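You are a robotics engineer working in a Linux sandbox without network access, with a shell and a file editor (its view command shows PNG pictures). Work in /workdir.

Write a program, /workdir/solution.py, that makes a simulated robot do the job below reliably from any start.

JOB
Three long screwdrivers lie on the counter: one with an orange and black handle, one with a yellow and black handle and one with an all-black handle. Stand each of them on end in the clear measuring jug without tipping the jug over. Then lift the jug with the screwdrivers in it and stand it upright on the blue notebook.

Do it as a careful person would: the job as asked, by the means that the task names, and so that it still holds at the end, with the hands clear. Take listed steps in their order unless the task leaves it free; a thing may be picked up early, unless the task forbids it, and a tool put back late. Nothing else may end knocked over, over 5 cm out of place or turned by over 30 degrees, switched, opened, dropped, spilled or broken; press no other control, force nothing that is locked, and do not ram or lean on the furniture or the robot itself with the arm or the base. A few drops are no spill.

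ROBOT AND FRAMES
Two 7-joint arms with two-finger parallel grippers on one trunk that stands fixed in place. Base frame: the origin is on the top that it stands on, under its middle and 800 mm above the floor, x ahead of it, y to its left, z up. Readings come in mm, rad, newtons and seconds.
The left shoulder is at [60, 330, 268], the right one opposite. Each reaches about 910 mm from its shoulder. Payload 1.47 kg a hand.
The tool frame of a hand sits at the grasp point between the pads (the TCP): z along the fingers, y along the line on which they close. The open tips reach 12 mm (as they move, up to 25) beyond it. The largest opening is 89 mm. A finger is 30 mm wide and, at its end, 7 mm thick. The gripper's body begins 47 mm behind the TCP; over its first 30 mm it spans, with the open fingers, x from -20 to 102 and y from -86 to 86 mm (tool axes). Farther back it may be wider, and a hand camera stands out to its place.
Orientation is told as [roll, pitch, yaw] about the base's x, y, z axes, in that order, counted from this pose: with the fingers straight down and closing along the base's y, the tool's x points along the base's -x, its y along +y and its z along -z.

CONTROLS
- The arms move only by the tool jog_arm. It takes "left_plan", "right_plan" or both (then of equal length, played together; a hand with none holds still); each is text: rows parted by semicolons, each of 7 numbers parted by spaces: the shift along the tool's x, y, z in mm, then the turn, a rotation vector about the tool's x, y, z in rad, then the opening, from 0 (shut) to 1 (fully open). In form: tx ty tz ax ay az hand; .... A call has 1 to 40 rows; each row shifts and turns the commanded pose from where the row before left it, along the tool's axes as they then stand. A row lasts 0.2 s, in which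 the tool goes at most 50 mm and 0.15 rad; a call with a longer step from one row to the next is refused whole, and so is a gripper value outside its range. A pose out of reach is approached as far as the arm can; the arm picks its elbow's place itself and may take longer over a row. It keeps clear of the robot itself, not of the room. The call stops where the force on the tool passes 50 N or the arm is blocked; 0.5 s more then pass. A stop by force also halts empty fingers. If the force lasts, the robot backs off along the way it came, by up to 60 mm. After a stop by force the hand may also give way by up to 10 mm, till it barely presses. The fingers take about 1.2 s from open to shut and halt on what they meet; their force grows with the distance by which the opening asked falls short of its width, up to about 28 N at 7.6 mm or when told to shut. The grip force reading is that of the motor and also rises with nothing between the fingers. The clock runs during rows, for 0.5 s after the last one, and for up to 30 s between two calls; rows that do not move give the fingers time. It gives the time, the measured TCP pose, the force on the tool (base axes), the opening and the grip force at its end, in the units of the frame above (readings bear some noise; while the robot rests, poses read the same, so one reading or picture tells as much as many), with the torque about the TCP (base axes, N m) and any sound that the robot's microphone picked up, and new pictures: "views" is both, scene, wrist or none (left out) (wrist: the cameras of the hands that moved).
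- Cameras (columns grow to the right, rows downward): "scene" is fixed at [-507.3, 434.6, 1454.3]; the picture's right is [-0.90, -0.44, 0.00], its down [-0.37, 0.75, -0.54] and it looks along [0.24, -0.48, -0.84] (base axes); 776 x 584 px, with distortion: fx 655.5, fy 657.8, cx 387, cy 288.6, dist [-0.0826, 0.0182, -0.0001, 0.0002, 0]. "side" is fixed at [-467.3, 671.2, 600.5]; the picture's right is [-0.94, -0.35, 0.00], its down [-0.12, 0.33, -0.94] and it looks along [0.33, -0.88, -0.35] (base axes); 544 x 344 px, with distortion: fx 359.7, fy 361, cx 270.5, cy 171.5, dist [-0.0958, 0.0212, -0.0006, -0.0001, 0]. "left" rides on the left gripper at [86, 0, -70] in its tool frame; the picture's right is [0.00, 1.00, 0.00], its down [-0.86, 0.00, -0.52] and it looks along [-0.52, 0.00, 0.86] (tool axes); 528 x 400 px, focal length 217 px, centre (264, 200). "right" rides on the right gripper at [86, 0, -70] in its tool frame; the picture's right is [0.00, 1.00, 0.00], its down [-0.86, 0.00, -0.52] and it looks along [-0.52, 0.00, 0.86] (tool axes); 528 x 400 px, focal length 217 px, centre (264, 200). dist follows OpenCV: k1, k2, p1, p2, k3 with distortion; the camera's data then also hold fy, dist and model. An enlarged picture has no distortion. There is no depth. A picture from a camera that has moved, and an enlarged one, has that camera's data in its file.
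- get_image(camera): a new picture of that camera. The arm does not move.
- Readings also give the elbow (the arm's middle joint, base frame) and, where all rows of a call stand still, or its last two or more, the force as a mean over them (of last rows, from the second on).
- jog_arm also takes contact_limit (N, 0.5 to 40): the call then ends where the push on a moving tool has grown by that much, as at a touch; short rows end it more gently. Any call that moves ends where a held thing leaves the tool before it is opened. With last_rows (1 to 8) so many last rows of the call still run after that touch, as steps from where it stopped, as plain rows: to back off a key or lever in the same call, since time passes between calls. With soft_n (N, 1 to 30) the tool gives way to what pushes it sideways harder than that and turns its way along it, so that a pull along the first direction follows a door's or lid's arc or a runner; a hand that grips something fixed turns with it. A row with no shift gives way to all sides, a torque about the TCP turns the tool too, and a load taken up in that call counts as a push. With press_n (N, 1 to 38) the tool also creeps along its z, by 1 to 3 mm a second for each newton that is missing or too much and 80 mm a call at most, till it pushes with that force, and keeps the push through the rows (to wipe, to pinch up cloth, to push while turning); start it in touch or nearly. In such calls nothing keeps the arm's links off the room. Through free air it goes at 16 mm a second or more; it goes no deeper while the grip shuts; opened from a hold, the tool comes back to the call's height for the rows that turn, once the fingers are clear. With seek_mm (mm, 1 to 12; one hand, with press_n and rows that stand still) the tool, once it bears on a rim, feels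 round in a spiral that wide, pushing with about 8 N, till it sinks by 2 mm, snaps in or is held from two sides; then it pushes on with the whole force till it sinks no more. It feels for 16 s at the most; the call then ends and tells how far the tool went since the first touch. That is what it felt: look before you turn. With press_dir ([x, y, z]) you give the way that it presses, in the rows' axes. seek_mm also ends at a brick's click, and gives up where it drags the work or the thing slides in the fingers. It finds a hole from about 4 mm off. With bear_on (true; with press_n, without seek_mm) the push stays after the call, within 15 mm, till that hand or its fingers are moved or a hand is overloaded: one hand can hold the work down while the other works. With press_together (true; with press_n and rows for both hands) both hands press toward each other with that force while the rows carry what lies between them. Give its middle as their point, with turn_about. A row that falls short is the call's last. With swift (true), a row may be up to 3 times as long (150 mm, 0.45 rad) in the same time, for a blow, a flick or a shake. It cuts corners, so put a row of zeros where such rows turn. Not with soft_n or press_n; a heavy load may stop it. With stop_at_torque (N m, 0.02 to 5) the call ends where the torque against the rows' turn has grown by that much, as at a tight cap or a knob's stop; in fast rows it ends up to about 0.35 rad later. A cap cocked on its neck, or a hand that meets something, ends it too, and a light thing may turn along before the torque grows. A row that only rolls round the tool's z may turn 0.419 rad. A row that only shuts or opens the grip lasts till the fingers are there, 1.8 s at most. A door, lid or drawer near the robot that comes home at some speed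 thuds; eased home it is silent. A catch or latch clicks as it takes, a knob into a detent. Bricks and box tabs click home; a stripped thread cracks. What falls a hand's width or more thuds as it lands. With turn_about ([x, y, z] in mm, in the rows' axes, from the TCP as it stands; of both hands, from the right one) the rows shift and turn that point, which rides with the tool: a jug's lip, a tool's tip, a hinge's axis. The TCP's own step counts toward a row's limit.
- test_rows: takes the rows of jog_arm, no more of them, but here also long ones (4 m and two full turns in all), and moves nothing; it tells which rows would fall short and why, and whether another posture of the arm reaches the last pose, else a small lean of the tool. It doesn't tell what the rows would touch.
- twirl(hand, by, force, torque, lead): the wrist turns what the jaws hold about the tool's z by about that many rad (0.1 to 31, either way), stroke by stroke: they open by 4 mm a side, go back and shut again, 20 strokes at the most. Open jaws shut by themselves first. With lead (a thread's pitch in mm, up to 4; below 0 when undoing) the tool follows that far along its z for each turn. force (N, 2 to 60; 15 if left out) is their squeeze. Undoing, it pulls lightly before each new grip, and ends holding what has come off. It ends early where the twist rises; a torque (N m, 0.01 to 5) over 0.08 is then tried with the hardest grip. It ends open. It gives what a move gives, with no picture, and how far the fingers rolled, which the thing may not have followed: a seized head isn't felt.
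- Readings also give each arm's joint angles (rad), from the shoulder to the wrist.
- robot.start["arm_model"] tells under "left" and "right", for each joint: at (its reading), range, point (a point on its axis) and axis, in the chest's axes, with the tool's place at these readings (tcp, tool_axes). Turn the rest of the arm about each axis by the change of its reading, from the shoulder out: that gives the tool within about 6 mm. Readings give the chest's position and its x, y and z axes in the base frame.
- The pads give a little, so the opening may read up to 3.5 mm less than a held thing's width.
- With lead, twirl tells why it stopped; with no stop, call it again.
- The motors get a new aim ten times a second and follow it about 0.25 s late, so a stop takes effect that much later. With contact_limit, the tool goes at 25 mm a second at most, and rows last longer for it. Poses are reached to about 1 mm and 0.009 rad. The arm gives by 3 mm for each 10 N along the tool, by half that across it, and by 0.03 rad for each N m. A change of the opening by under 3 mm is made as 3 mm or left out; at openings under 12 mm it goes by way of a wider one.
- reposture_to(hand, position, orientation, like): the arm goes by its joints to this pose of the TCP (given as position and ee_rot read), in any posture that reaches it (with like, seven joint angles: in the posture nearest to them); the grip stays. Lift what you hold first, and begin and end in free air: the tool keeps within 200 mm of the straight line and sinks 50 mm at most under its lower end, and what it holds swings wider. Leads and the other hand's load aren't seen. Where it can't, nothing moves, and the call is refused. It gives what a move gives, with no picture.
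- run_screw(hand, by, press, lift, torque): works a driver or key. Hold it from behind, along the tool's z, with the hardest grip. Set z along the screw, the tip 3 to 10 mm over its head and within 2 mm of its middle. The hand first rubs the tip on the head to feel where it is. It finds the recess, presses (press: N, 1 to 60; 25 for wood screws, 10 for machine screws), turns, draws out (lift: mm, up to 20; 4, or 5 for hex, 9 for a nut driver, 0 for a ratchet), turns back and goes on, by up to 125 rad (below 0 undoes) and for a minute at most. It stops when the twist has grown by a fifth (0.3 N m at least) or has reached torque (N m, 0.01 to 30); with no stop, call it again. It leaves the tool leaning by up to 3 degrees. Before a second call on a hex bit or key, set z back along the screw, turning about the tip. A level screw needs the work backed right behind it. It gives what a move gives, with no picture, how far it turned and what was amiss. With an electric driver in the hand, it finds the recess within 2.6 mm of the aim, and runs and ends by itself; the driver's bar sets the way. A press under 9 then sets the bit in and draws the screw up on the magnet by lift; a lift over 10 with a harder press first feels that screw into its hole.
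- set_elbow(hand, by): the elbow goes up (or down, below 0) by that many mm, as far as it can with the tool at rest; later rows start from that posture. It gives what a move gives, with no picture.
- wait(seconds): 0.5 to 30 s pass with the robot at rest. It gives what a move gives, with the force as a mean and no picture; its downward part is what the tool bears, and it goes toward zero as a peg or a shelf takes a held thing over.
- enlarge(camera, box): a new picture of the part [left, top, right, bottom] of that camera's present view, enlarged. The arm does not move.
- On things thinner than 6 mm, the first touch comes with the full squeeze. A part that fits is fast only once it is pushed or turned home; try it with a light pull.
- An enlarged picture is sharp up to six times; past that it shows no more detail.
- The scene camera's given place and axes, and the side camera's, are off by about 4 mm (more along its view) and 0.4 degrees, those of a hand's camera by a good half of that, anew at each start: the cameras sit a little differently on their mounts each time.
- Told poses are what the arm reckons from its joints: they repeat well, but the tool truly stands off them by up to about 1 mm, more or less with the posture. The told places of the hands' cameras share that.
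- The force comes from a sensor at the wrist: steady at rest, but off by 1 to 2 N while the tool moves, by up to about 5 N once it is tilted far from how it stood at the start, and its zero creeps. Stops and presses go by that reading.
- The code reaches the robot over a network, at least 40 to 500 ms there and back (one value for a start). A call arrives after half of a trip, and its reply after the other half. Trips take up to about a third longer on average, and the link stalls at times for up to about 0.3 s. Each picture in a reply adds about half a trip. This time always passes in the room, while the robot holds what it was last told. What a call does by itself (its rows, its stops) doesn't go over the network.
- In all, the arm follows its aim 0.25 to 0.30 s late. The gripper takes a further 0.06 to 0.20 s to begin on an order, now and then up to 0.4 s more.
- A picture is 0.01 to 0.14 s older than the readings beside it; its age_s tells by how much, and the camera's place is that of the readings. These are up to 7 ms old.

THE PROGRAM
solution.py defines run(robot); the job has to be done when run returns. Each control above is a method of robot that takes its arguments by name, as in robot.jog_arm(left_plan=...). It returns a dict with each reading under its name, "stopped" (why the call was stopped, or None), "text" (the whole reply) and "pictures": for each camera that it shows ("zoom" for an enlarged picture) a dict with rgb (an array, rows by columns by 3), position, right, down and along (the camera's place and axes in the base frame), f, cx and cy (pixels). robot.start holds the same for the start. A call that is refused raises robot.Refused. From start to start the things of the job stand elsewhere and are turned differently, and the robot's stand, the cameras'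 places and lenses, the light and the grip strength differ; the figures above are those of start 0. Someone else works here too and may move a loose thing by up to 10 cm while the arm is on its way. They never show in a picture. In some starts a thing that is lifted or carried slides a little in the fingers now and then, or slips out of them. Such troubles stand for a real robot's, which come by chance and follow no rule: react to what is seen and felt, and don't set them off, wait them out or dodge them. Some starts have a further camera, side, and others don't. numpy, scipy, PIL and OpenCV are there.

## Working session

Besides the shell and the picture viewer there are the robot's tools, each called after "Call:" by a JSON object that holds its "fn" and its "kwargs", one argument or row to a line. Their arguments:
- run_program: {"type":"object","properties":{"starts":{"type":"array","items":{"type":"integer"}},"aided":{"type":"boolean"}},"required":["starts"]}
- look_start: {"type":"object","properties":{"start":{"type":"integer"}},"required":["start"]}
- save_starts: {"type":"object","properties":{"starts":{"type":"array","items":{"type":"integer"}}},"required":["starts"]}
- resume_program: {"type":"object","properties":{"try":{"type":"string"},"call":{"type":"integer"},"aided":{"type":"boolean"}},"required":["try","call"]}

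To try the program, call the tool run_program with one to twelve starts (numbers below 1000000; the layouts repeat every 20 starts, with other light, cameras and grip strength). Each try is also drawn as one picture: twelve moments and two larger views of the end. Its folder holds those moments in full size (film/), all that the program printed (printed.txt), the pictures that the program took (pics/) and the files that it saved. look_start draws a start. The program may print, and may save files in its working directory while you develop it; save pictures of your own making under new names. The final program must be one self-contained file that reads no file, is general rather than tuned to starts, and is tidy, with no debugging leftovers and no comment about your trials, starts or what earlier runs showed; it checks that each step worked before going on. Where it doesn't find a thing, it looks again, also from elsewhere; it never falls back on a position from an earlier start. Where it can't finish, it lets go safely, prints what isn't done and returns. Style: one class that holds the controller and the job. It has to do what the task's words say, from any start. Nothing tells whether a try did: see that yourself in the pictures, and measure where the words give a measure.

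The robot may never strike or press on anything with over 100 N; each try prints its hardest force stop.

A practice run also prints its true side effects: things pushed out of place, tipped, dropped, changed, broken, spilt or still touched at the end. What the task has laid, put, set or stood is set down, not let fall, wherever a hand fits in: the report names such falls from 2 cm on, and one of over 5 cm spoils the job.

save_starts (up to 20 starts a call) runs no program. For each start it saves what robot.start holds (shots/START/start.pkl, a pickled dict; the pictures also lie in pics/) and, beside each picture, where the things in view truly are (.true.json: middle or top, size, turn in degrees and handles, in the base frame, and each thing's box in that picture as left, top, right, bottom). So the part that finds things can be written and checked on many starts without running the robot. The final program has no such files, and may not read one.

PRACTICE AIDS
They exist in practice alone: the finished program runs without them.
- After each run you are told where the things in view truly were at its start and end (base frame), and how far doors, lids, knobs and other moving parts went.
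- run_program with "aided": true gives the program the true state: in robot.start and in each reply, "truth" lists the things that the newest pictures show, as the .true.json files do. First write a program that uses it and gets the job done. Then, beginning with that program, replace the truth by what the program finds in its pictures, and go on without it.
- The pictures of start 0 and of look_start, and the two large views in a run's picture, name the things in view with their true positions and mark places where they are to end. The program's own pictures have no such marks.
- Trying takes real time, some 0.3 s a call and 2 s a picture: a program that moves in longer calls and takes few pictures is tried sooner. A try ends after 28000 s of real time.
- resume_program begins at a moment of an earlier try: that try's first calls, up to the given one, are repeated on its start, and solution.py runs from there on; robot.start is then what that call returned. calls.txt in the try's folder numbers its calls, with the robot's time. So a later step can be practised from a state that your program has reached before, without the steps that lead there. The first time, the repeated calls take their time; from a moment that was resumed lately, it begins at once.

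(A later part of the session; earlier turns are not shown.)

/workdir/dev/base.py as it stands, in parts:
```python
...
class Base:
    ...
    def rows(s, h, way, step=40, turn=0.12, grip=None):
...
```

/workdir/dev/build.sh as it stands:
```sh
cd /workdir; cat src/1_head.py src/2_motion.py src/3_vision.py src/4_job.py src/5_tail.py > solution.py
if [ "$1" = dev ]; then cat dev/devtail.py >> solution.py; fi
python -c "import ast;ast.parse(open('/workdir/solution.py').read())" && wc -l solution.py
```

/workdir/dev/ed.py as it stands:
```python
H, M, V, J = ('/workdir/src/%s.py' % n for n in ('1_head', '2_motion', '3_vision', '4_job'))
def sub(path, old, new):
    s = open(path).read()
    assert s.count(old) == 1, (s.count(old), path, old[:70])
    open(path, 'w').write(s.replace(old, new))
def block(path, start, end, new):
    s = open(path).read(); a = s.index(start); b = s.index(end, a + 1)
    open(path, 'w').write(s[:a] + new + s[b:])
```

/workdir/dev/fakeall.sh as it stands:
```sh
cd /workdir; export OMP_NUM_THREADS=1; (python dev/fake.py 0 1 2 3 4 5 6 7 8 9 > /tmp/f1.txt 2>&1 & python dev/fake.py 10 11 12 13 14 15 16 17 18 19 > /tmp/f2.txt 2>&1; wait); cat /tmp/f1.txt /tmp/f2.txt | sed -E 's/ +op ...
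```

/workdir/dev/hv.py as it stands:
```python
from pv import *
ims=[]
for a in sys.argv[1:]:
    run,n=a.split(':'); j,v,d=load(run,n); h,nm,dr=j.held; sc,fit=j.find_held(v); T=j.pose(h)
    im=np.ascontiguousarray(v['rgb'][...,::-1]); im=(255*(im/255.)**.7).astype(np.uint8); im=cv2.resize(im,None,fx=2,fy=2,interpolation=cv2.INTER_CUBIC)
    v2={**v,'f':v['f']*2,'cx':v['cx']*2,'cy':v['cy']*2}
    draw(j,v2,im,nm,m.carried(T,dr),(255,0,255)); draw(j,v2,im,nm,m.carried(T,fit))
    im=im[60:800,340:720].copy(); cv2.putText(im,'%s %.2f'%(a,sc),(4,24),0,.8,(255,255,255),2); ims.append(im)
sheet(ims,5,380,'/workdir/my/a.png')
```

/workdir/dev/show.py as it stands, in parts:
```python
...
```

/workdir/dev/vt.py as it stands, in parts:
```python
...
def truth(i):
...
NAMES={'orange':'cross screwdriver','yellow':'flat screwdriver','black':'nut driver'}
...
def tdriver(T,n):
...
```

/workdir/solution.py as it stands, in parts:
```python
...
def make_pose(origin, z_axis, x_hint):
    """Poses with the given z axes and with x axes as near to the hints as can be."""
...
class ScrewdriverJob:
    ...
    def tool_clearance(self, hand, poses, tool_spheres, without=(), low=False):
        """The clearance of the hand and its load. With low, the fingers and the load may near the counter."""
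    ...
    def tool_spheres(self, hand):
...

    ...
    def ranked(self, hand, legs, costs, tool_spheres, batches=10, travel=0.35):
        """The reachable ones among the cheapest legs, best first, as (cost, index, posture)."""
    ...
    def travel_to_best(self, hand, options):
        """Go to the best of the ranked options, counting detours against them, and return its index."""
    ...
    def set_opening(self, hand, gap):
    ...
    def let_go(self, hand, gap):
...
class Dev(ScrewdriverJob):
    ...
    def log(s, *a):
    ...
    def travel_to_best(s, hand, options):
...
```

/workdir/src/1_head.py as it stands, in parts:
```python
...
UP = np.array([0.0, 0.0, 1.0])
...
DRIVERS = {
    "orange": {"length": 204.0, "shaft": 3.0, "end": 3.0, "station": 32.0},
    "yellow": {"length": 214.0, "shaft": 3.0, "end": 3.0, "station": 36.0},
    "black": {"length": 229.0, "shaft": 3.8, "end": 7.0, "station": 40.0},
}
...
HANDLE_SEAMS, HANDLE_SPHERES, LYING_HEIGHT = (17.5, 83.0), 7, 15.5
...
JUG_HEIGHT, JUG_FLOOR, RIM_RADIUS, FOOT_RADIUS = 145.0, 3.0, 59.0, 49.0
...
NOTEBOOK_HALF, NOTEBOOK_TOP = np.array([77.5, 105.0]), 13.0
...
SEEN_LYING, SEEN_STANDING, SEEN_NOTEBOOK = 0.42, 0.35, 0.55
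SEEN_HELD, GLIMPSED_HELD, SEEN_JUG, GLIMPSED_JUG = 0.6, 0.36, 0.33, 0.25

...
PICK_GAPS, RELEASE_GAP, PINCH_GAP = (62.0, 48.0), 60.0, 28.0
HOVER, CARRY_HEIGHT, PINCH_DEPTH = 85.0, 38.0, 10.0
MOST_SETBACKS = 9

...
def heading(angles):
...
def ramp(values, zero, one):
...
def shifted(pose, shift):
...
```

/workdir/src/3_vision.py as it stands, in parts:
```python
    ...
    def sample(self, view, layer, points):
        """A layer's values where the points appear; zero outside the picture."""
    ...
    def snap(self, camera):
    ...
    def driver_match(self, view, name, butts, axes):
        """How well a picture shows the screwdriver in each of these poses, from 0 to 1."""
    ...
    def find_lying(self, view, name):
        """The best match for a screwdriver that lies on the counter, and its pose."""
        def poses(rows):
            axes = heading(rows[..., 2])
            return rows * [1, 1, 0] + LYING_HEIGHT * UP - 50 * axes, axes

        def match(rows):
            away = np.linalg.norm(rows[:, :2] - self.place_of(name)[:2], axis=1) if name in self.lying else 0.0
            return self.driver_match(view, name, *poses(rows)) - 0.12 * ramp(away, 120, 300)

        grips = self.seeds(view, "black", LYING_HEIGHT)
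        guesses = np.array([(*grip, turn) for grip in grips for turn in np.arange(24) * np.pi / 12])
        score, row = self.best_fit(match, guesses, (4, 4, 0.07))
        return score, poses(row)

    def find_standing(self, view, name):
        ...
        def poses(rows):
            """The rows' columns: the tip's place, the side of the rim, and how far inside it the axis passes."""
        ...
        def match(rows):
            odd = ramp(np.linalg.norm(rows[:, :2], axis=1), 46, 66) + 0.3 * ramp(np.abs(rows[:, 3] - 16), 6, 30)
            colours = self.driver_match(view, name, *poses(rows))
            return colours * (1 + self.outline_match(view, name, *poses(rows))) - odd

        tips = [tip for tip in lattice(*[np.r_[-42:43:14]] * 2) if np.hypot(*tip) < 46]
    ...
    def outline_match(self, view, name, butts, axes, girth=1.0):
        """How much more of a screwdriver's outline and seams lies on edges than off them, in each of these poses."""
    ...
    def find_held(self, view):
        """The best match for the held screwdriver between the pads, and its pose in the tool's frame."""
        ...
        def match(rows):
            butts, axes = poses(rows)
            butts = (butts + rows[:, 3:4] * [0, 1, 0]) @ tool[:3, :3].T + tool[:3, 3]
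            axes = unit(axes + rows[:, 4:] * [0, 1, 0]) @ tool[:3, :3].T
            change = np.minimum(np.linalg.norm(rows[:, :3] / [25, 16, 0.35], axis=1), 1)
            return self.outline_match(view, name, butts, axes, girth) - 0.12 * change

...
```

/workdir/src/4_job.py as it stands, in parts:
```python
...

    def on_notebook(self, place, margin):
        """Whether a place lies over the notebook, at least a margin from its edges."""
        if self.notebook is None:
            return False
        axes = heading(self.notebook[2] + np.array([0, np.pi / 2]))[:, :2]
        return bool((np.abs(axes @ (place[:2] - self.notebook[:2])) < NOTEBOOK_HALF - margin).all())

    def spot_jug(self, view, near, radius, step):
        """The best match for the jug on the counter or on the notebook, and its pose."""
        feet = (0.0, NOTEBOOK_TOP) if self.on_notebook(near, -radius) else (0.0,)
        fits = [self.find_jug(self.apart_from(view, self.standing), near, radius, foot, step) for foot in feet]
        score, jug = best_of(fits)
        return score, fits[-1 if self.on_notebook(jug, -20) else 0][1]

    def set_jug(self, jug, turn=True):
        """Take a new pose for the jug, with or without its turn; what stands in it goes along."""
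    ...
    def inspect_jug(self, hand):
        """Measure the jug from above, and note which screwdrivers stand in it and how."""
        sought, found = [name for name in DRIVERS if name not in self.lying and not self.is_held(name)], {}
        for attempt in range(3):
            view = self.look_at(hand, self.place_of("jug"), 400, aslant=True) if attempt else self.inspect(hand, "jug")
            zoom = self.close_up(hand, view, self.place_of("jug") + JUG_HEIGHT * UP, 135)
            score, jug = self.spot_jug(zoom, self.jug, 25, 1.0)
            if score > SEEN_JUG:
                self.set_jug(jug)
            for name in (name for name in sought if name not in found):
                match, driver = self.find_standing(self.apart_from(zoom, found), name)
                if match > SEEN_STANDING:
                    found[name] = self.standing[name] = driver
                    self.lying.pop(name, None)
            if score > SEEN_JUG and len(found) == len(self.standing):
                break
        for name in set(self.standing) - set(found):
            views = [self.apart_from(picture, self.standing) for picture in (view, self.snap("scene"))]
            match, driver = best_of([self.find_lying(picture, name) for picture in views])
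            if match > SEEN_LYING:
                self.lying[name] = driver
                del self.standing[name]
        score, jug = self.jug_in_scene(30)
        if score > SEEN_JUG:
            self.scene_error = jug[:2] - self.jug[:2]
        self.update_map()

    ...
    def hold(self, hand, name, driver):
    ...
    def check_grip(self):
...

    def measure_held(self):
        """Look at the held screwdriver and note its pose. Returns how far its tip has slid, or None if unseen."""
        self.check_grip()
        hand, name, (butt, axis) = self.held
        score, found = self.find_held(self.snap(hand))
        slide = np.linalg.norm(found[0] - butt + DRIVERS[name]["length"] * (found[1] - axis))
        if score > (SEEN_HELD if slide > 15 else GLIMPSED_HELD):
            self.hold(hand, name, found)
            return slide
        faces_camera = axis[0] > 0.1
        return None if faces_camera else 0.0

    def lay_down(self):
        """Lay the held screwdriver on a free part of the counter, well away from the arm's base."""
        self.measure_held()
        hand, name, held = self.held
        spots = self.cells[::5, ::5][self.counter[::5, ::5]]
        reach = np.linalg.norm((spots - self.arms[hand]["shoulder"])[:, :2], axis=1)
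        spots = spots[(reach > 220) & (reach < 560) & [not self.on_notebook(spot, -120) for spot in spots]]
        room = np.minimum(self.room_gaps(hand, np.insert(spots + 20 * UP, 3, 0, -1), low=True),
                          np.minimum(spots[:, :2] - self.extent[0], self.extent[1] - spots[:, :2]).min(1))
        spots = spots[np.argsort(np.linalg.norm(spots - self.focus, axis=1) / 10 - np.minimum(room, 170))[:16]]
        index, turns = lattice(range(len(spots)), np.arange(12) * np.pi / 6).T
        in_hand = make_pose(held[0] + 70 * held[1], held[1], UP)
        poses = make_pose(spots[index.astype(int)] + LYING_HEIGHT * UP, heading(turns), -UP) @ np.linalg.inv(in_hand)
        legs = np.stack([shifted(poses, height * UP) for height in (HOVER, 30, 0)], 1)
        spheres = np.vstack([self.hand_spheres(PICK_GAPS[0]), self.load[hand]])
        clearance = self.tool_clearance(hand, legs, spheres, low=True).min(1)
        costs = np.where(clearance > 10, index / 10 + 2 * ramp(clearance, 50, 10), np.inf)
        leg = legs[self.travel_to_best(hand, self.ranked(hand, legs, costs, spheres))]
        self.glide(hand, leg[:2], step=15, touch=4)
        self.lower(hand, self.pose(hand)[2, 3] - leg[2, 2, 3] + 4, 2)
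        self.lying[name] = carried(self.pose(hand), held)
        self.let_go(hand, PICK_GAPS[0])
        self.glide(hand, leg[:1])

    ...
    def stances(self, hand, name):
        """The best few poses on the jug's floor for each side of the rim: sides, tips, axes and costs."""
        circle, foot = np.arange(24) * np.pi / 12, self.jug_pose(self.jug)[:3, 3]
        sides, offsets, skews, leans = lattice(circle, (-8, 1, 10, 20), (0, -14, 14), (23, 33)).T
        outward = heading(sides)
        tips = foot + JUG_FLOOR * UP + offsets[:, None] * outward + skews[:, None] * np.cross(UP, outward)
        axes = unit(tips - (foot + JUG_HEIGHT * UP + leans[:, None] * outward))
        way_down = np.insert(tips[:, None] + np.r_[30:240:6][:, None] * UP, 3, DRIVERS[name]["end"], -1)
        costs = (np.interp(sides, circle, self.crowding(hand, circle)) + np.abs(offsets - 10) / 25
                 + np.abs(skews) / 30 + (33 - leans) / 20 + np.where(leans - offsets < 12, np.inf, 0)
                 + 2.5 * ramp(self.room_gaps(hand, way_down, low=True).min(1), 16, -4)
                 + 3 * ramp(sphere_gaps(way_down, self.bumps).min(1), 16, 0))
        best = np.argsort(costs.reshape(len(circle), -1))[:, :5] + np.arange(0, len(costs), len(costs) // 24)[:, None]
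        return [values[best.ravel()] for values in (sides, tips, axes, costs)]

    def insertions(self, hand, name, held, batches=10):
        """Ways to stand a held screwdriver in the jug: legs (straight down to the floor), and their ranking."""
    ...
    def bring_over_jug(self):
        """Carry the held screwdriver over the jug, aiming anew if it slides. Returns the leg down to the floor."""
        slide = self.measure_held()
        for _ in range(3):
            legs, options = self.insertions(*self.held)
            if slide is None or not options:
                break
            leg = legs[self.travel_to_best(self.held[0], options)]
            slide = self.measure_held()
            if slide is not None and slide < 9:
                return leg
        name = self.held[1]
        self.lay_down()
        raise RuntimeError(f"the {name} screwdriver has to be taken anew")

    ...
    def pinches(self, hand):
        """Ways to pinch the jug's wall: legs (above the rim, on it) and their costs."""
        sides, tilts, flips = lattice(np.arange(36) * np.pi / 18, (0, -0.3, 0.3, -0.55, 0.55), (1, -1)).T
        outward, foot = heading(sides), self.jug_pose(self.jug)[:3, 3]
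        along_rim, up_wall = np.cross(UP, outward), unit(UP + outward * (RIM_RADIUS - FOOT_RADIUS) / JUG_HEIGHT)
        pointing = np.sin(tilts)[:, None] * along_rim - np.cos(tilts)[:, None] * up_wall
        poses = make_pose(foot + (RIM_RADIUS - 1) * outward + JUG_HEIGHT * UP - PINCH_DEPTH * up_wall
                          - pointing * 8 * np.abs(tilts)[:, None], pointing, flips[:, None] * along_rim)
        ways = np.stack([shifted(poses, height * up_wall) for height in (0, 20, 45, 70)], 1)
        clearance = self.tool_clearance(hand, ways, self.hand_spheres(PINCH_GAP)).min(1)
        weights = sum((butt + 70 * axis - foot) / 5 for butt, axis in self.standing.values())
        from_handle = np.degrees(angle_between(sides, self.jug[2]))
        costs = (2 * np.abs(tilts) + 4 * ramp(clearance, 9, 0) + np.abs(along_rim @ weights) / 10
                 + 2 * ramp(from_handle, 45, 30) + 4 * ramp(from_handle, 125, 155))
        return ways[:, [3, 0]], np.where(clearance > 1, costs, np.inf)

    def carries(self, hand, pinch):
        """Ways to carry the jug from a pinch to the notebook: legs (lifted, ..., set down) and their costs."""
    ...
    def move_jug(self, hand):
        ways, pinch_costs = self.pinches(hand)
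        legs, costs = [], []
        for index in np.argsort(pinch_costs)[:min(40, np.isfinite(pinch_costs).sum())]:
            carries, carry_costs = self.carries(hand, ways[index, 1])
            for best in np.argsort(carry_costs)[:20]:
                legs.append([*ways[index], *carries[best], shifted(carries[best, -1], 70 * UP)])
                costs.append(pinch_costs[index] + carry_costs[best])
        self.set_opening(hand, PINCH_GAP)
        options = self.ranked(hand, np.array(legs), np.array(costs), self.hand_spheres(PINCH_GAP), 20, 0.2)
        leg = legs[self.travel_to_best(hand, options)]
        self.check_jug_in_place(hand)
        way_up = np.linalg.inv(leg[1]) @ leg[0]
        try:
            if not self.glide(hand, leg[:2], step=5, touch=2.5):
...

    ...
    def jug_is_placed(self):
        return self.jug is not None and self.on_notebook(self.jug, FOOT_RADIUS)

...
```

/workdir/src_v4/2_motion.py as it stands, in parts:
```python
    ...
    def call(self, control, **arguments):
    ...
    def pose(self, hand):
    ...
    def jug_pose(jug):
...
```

```bash
cd /workdir && python - <<'EOF'
import sys; sys.path.insert(0,'dev')
from ed import *
# 1. measuring the jug does not turn what stands in it
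sub(J,'''            if score > SEEN_JUG:
                self.set_jug(jug)
            for name in (name''','''            if score > SEEN_JUG:
                self.set_jug(jug, turn=False)
                self.jug = jug
            for name in (name''')
# 2. come down on the rim from above the handles
sub(J,'''        ways = np.stack([shifted(poses, height * up_wall) for height in (0, 20, 45, 70)], 1)
''','''        ways = np.stack([shifted(poses, height * up_wall) for height in np.linspace(0, OVER_HANDLES, 7)], 1)
''')
sub(J,"return ways[:, [3, 0]], np.where","return ways[:, [-1, 0]], np.where")
sub(J,"shifted(carries[best, -1], 70 * UP)])","shifted(carries[best, -1], OVER_HANDLES * UP)])")
sub(H,"HOVER, CARRY_HEIGHT, PINCH_DEPTH = 85.0, 38.0, 10.0\nMOST_SETBACKS = 9","HOVER, CARRY_HEIGHT, PINCH_DEPTH, OVER_HANDLES = 85.0, 38.0, 10.0, 130.0\nMOST_SETBACKS = 15")
# 3. lean enough to leave a flat end
sub(J,"np.where(leans - offsets < 12, np.inf, 0)",'np.where(leans - offsets < 3 * end, np.inf, 0)')
sub(J,'''        circle, foot = np.arange(24) * np.pi / 12, self.jug_pose(self.jug)[:3, 3]
        sides, offsets''','''        circle, foot, end = np.arange(24) * np.pi / 12, self.jug_pose(self.jug)[:3, 3], DRIVERS[name]["end"]
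        sides, offsets''')
sub(J,'''[:, None] * UP, 3, DRIVERS[name]["end"], -1)''','''[:, None] * UP, 3, end, -1)''')
# 4. upright stance
sub(V,'''            odd = ramp(np.linalg.norm(rows[:, :2], axis=1), 46, 66) + 0.3 * ramp(np.abs(rows[:, 3] - 16), 6, 30)
            colours = self.driver_match(view, name, *poses(rows))
            return colours * (1 + self.outline_match(view, name, *poses(rows))) - odd
''','''            butts, axes = poses(rows)
            unsupported = np.minimum(ramp(np.abs(rows[:, 3] - 16), 6, 30), 0.1 + ramp(axes[:, 2], -0.999, -0.99))
            odd = ramp(np.linalg.norm(rows[:, :2], axis=1), 46, 66) + 0.3 * unsupported
            return self.driver_match(view, name, butts, axes) * (1 + self.outline_match(view, name, butts, axes)) - odd
''')
# 5. held
block(J,"    def measure_held(self):","    def lay_down(self):",'''    def measure_held(self):
        """Look at the held screwdriver and note its pose. Returns how far its tip has slid, or None if unseen."""
        hand, name, (butt, axis) = self.held
        view = self.snap(hand)
        self.call("wait", seconds=0.5)
        self.check_grip()
        score, found = self.find_held(view)
        slide = np.linalg.norm(found[0] - butt + DRIVERS[name]["length"] * (found[1] - axis))
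        if score > np.interp(slide, (25, 70), (GLIMPSED_HELD, SEEN_HELD)) - 0.05 * self.variety:
            self.hold(hand, name, found)
            return slide
        faces_camera = axis[0] > 0.1
        return None if faces_camera else 0.0

''')
sub(H,"SEEN_HELD, GLIMPSED_HELD, SEEN_JUG, GLIMPSED_JUG = 0.6, 0.36, 0.33, 0.25","SEEN_HELD, GLIMPSED_HELD, SEEN_JUG, GLIMPSED_JUG = 0.55, 0.36, 0.33, 0.25")
sub(J,'''        for _ in range(3):
            legs, options = self.insertions(*self.held)''','''        for tolerance in (9, 13, 18):
            legs, options = self.insertions(*self.held)''')
sub(J,"if slide is not None and slide < 9:","if slide is not None and slide < tolerance:")
EOF
grep -n "def sub\|def block" -A6 dev/ed.py; sed -n '/def grasps/,/def pick_up/p' src/4_job.py
```

```text
2:def sub(path, old, new):
3-    s = open(path).read()
4-    assert s.count(old) == 1, (s.count(old), path, old[:70])
5-    open(path, 'w').write(s.replace(old, new))
6:def block(path, start, end, new):
7-    s = open(path).read(); a = s.index(start); b = s.index(end, a + 1)
8-    open(path, 'w').write(s[:a] + new + s[b:])
    def grasps(self, hand, name, view):
        """Ways to take a lying screwdriver: legs (down to it), their costs, the openings and its widths there."""
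        butt, axis = self.lying[name]
        across, near_butt = np.cross(UP, axis), DRIVERS[name]["station"]
        slants, stations, flips, gaps, draws, rolls = lattice(
            np.radians((42, 52, 62, 72, 81, 90, 105, 120)), (*near_butt + np.array([-7, 0, 7, 22]), 74, 93),
            (1, -1), PICK_GAPS, (0, 50, -50), (0, 0.2, -0.2)).T
        middles = butt + stations[:, None] * axis
        sweep = lattice(np.r_[-21:22:3], np.r_[-42:-19:3, 21:43:3]) @ np.array([axis, across])
        cable = self.sample(view, "shine", middles[:, None] * [1, 1, 0] + 4 * UP + sweep).max(1) > 0.5
        bites = LYING_HEIGHT - np.where(cable, 9.0, 4.0) - 24 * np.abs(rolls)
        upward = np.cos(rolls)[:, None] * UP + np.sin(rolls)[:, None] * across
        pointing = np.cos(slants)[:, None] * axis - np.sin(slants)[:, None] * upward
        standoffs = (24 * np.sin(slants) + 15 * np.abs(np.cos(slants)) - bites) / np.sin(slants)
        poses = make_pose(middles - standoffs[:, None] * pointing, pointing, flips[:, None] * axis)
        lifts = HOVER * upward - draws[:, None] * axis
        legs = np.stack([shifted(poses, lifts * share) for share in (1, 0.6, 0.3, 0)], 1)
        clearance, base = np.zeros(len(legs)), self.arms[hand]["links"][0]
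        for gap in PICK_GAPS:
            ways, spheres = legs[gaps == gap], self.hand_spheres(gap)
            clearance[gaps == gap] = np.minimum(self.tool_clearance(hand, ways, spheres, (name,), True).min(1),
                                                sphere_gaps(placed(ways, spheres), base).min((1, 2)) - BODY_MARGIN + 2)
        rises = np.insert(lifts[:, None, None] * np.linspace(0.2, 1, 6)[:, None, None], 3, 0, -1)
        snag = self.room_gaps(hand, self.driver_spheres(name, self.lying[name]) + rises, (name,), True).min((1, 2))
        costs = (2 * np.abs(slants - np.radians(66)) + np.abs(stations - near_butt) / 20 + np.abs(draws) / 100
                 + 0.9 * (flips < 0) + 2 * ramp(bites, 11.5, 0) + 2 * np.abs(rolls) + 0.7 * (gaps < PICK_GAPS[0])
                 + 2 * ramp(clearance, 20, 0) + 3 * ramp(snag, 10, -10))
        return legs, np.where((clearance > 2) & (bites > 5), costs, np.inf), gaps, handle_width(stations)

    def pick_up(self, hand, name):
```

```bash
cd /workdir && python - <<'EOF'
import sys; sys.path.insert(0,'dev')
from ed import *
sub(J,'''        costs = (2 * np.abs(slants - np.radians(66)) + np.abs(stations - near_butt) / 20 + np.abs(draws) / 100
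                 + 0.9 * (flips < 0) + 2 * ramp(bites, 11.5, 0) + 2 * np.abs(rolls) + 0.7 * (gaps < PICK_GAPS[0])
                 + 2 * ramp(clearance, 20, 0) + 3 * ramp(snag, 10, -10))
''','''        contact = np.minimum(bites / (np.abs(np.cos(slants)) + 1e-3), 30) / np.sin(slants)
        contact -= np.maximum(12 + 15 / np.sin(slants) - stations, 0) * (slants < 1.6)
        costs = (2 * np.abs(slants - np.radians(66)) + np.abs(stations - near_butt) / 20 + np.abs(draws) / 100
                 + 0.9 * (flips < 0) + 2 * ramp(bites, 11.5, 0) + 2 * np.abs(rolls) + 0.7 * (gaps < PICK_GAPS[0])
                 + 2 * ramp(clearance, 20, 0) + 3 * ramp(snag, 10, -10) + 1.5 * ramp(contact, 25, 10))
''')
sub(J,'''        cable = self.sample(view, "shine", middles[:, None] * [1, 1, 0] + 4 * UP + sweep).max(1) > 0.5
''','''        cable = self.sample(view, "shine", middles[:, None] + (4 - LYING_HEIGHT) * UP + sweep).max(1) > 0.5
''')
block(J,"    def on_notebook(self, place, margin):","    def spot_jug(",'''    def on_notebook(self, places, margin):
        """Whether places lie over the notebook, at least a margin from its edges."""
        if self.notebook is None:
            return np.zeros(np.shape(places)[:-1], bool)
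        axes = heading(self.notebook[2] + np.array([0, np.pi / 2]))[:, :2]
        return (np.abs((places[..., :2] - self.notebook[:2]) @ axes.T) < NOTEBOOK_HALF - margin).all(-1)

''')
sub(V,'''        """The best match for a screwdriver that lies on the counter, and its pose."""
        def poses(rows):
            axes = heading(rows[..., 2])
            return rows * [1, 1, 0] + LYING_HEIGHT * UP - 50 * axes, axes
''','''        """The best match for a screwdriver that lies on the counter or on the notebook, and its pose."""
        def poses(rows):
            axes, heights = heading(rows[..., 2]), LYING_HEIGHT + NOTEBOOK_TOP * self.on_notebook(rows, -10)
            return rows * [1, 1, 0] + heights[..., None] * UP - 50 * axes, axes
''')
sub(J,'''        spots = spots[(reach > 220) & (reach < 560) & [not self.on_notebook(spot, -120) for spot in spots]]''','''        spots = spots[(reach > 220) & (reach < 560) & ~self.on_notebook(spots, -120)]''')
sub(J,'''        return self.jug is not None and self.on_notebook(self.jug, FOOT_RADIUS)''','''        return self.jug is not None and bool(self.on_notebook(self.jug, FOOT_RADIUS))''')
EOF
grep -n "on_notebook" src/*.py | cut -c1-170; python - <<'EOF'
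import json,glob,numpy as np
# distance of lying handles from the notebook's edge at the starts
import sys; sys.path.insert(0,'/workdir/dev')
from vt import *
out=[]
for i in range(20):
    T=truth(i); nb=T['notebook']; y=np.radians(nb['yaw']); A=np.array([[np.cos(y),np.sin(y)],[-np.sin(y),np.cos(y)]])
    out.append(round(min((np.abs(A@((tdriver(T,n)[0]+50*tdriver(T,n)[1])[:2]-nb['centre'][:2]))-[77.5,105]).max() for n in NAMES)))
print(out)
EOF
time timeout 500 bash dev/fakeall.sh
```

```text
src/3_vision.py:132:            axes, heights = heading(rows[..., 2]), LYING_HEIGHT + NOTEBOOK_TOP * self.on_notebook(rows, -10)
src/4_job.py:13:    def on_notebook(self, places, margin):
src/4_job.py:22:        feet = (0.0, NOTEBOOK_TOP) if self.on_notebook(near, -radius) else (0.0,)
src/4_job.py:25:        return score, fits[-1 if self.on_notebook(jug, -20) else 0][1]
src/4_job.py:289:        spots = spots[(reach > 220) & (reach < 560) & ~self.on_notebook(spots, -120)]
src/4_job.py:498:            self.set_jug(np.r_[self.jug[:3], NOTEBOOK_TOP * self.on_notebook(self.jug, 0)])
src/4_job.py:513:        return self.jug is not None and bool(self.on_notebook(self.jug, FOOT_RADIUS))
[251, 127, 198, 329, 141, 108, 266, 340, 227, 214, 246, 294, 86, 195, 67, 200, 155, 249, 162, 233]

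start 0| P r 40 1.3 m3| S r 40 1.9 m2| P r 40 0.6 m3| S r 38 1.7 m3| P r 40 1.6 m1| S r 38 5.7 m3| J r 38 5.3 m1|Done.| time 12 moves 29 len 42|
start 1| P r 11 2.8 m1| S r 28 6.4 m3| P r 40 0.5 m1| S r 33 2.6 m3| P r 25 0.8 m1| S r 40 2.0 m2| J r 25 1.7 m2|Done.| time 13 moves 25 len 37|
start 2| K r 113 1.6 m1| P l 30 4.0 m4| S l 33 2.0 m4| P l 40 0.7 m1| S l 38 1.1 m1| P l 40 1.1 m2| S l 40 4.4 m3| J l 37 0.9 m1|Done.| time 15 moves 30 len 36|
start 3| P l 48 6.5 m1| S l 40 1.1 m2| K r 40 0.9 m1| P l 21 2.4 m2| lay_down l 34 1.1 m1|Setback: the yellow screwdriver has to be taken anew.| P l 28 2.3 m2| S l 28 2.8 m2| P l 40 1.6 m2| S l 38 3.4 m2| J l 22 1.6 m2|Done.| time 15 moves 32 len 43|
start 4| K r 113 1.7 m1| P l 40 0.6 m3| S l 40 1.1 m2| P l 6 3.0 m2| S l 31 2.1 m2| P l 40 1.8 m1| S l 30 5.7 m2| J l 40 0.4 m2|Done.| time 13 moves 28 len 37|
start 5| P r 40 1.2 m1| S r 40 1.2 m2| P r 40 0.5 m1| S r 40 1.2 m3| P r 40 1.6 m2| S r 40 2.1 m3| J r 26 1.2 m1|Done.| time 16 moves 26 len 40|
start 6| K r 40 1.3 m2| P l 40 1.6 m2| S l 38 3.4 m2| P l 40 0.5 m3| S l 39 1.0 m3| P l 4 5.1 m2| lay_down l 39 1.0 m2|Setback: the orange screwdriver has to be taken anew.| P l 40 1.1 m1| S l 27 4.5 m3| J l 39 0.7 m1|Done.| time 16 moves 36 len 51|
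start 7| K r 40 0.9 m2| P l 18 6.4 m2| lay_down l 28 1.2 m2|Setback: the yellow screwdriver has to be taken anew.| P l 31 0.3 m1| S l 40 1.3 m3| P l 39 1.2 m2| S l 40 1.9 m2| P l 40 0.5 m1| S l 39 1.7 m3| J l 33 0.8 m2|Done.| time 19 moves 33 len 42|
start 8| P l 40 0.7 m2| S l 40 1.1 m4| K r 112 1.7 m1| P l 17 2.1 m2| S l 34 1.0 m2| P l 40 1.7 m2| S l 36 2.4 m3| J l 24 1.7 m1|Done.| time 16 moves 30 len 45|
start 9| P l 38 1.2 m1| S l 40 1.4 m3| K r 113 1.8 m1| P l 39 1.1 m3| S l 34 1.1 m2| P l 40 1.1 m1| S l 40 1.7 m3| J l 22 2.1 m1|Done.| time 17 moves 26 len 38|
start 10| K r 40 0.8 m2| P l 32 2.4 m3| S l 40 1.4 m4| P l 40 1.1 m2| S l 40 1.5 m2| P l 33 1.6 m1| S l 36 1.4 m2| J l 38 0.3 m1|Done.| time 14 moves 28 len 38|
start 11| P l 37 1.0 m1| S l 37 1.2 m2| K r 40 0.6 m1| P l 32 1.1 m3| S l 37 1.9 m2| P l 38 1.1 m2| S l 27 1.2 m3| J l 39 0.2 m1|Done.| time 15 moves 26 len 34|
start 12| P l 37 1.3 m1| S l 40 1.7 m2| P l 37 0.9 m1| S l 39 1.3 m2| K r 40 0.8 m2| P l 39 1.5 m4| S l 36 2.7 m2| J l 40 1.4 m1|Done.| time 13 moves 25 len 29|
start 13| P l 10 2.9 m1| S l 33 3.4 m3| P l 40 0.6 m3| S l 33 1.2 m3| K r 113 1.8 m1| P l 39 2.9 m2| S l 38 2.2 m4| J l 40 0.2 m1|Done.| time 14 moves 28 len 37|
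start 14| P l 38 0.5 m3| S l 40 1.0 m3| K r 113 1.7 m1| P l 40 0.8 m3| S l 40 1.4 m2| P l 40 0.8 m4| S l 39 1.2 m1| J l 36 0.4 m1|Done.| time 13 moves 28 len 39|
start 15| P l 40 0.6 m3| S l 40 1.1 m3| P l 40 0.6 m2| S l 31 1.5 m3| K r 40 1.3 m1| P l 39 0.5 m1| S l 33 1.5 m1| J l 37 0.4 m2|Done.| time 18 moves 28 len 40|
start 16| K r 40 1.1 m2| P l 34 1.2 m2| S l 39 3.7 m2| P l 40 0.6 m2| S l 39 1.3 m2| P l 39 1.2 m2| S l 39 1.0 m3| J l 38 0.3 m1|Done.| time 15 moves 26 len 40|
start 17| K r 40 1.1 m2| P l 13 2.4 m2| S l 36 3.4 m2| P l 31 1.9 m3| S l 40 2.5 m4| P l 25 0.9 m2| S l 35 1.2 m3| J l 40 0.4 m1|Done.| time 19 moves 31 len 41|
start 18| K r 40 1.1 m2| P l 39 1.4 m1| S l 38 1.8 m2| P l 40 0.5 m2| S l 40 2.0 m1| P l 37 1.2 m1| S l 36 2.7 m1| J l 22 1.7 m2|Done.| time 15 moves 23 len 32|
start 19| K r 40 1.1 m2| P l 40 0.9 m3| S l 40 1.3 m2| P l 40 0.6 m2| S l 40 1.2 m3| P l 40 0.5 m2| S l 40 1.7 m3| J l 38 0.3 m1|Done.| time 15 moves 29 len 37|
real	2m34.191s
user	4m20.280s
sys	0m11.352s
```

```bash
cd /workdir && cat > dev/faults.py <<'EOF'


class Faulty(Dev):
    def __init__(s, robot):
        super().__init__(robot)
        s.rng = np.random.default_rng(int(abs(robot.start['left_position'][0] * 1000 + robot.start['right_position'][1] * 10)))
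        s.todo = {'jugdrop'} | {f for f in ('jugshift', 'jugshift2', 'nbshift', 'onnb') if s.rng.random() < .45}
        s.when = s.rng.integers(3); print('faults', sorted(s.todo), s.when)

    def fire(s, f):
        if f in s.todo:
            s.todo.remove(f); return True

    def off(s):
        return s.rng.uniform(35, 95) * heading(s.rng.uniform(0, 7))

    def stand_in_jug(s):
        if len(s.standing) == s.when and s.fire('jugshift'):
            o = s.off(); s.log('FAULT jugshift', o); s.set_jug(s.jug + np.r_[o, 0], turn=False)
        if len(s.standing) == (s.when + 1) % 3 and s.fire('onnb'):
            hand, name, held = s.held; turns = np.arange(24) * np.pi / 12
            poses = make_pose(np.r_[s.notebook[:2], 29] - 30 * heading(turns), heading(turns), -UP) @ np.linalg.inv(make_pose(held[0] + 70 * held[1], held[1], UP))
            legs = np.stack([shifted(poses, h * UP) for h in (85, 0)], 1); sp = s.tool_spheres(hand)
            c = np.where(s.tool_clearance(hand, legs, sp, low=True).min(1) > 20, 0., np.inf); o = s.ranked(hand, legs, c, sp)
            if o:
                s.log('FAULT onnb'); leg = legs[s.travel_to_best(hand, o)]; s.glide(hand, [shifted(leg[1], 12 * UP)], step=8, touch=3)
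                s.let_go(hand, 60.); s.glide(hand, leg[:1]); raise RuntimeError('fault: put on notebook')
        super().stand_in_jug()

    def move_jug(s, hand):
        if s.fire('jugshift2'):
            o = s.off(); s.log('FAULT jugshift2', o); s.set_jug(s.jug + np.r_[o, 0], turn=False)
        elif s.fire('nbshift'):
            o = s.off(); s.log('FAULT nbshift', o); s.notebook = s.notebook + o
        super().move_jug(hand)

    def glide(s, hand, poses, step=25., touch=None):
        if step == 12 and sys._getframe(1).f_code.co_name == 'carry_jug' and 'nbshift' not in s.todo and s.fire('jugdrop'):
            k = s.rng.integers(1, len(poses) + 1); s.log('FAULT jugdrop', k, len(poses)); super().glide(hand, poses[:k], step)
            s.set_opening(hand, 12.); s.set_opening(hand, 0.); return False
        return super().glide(hand, poses, step, touch)


def run(robot):
    t = time.time(); job = Faulty(robot); job.run(); print('calls', job.n, 'clock', job.readings['clock'], 'real %.0f' % (time.time() - t))
EOF
bash dev/build.sh dev; cat dev/faults.py >> solution.py
```

```text
1568 solution.py
```

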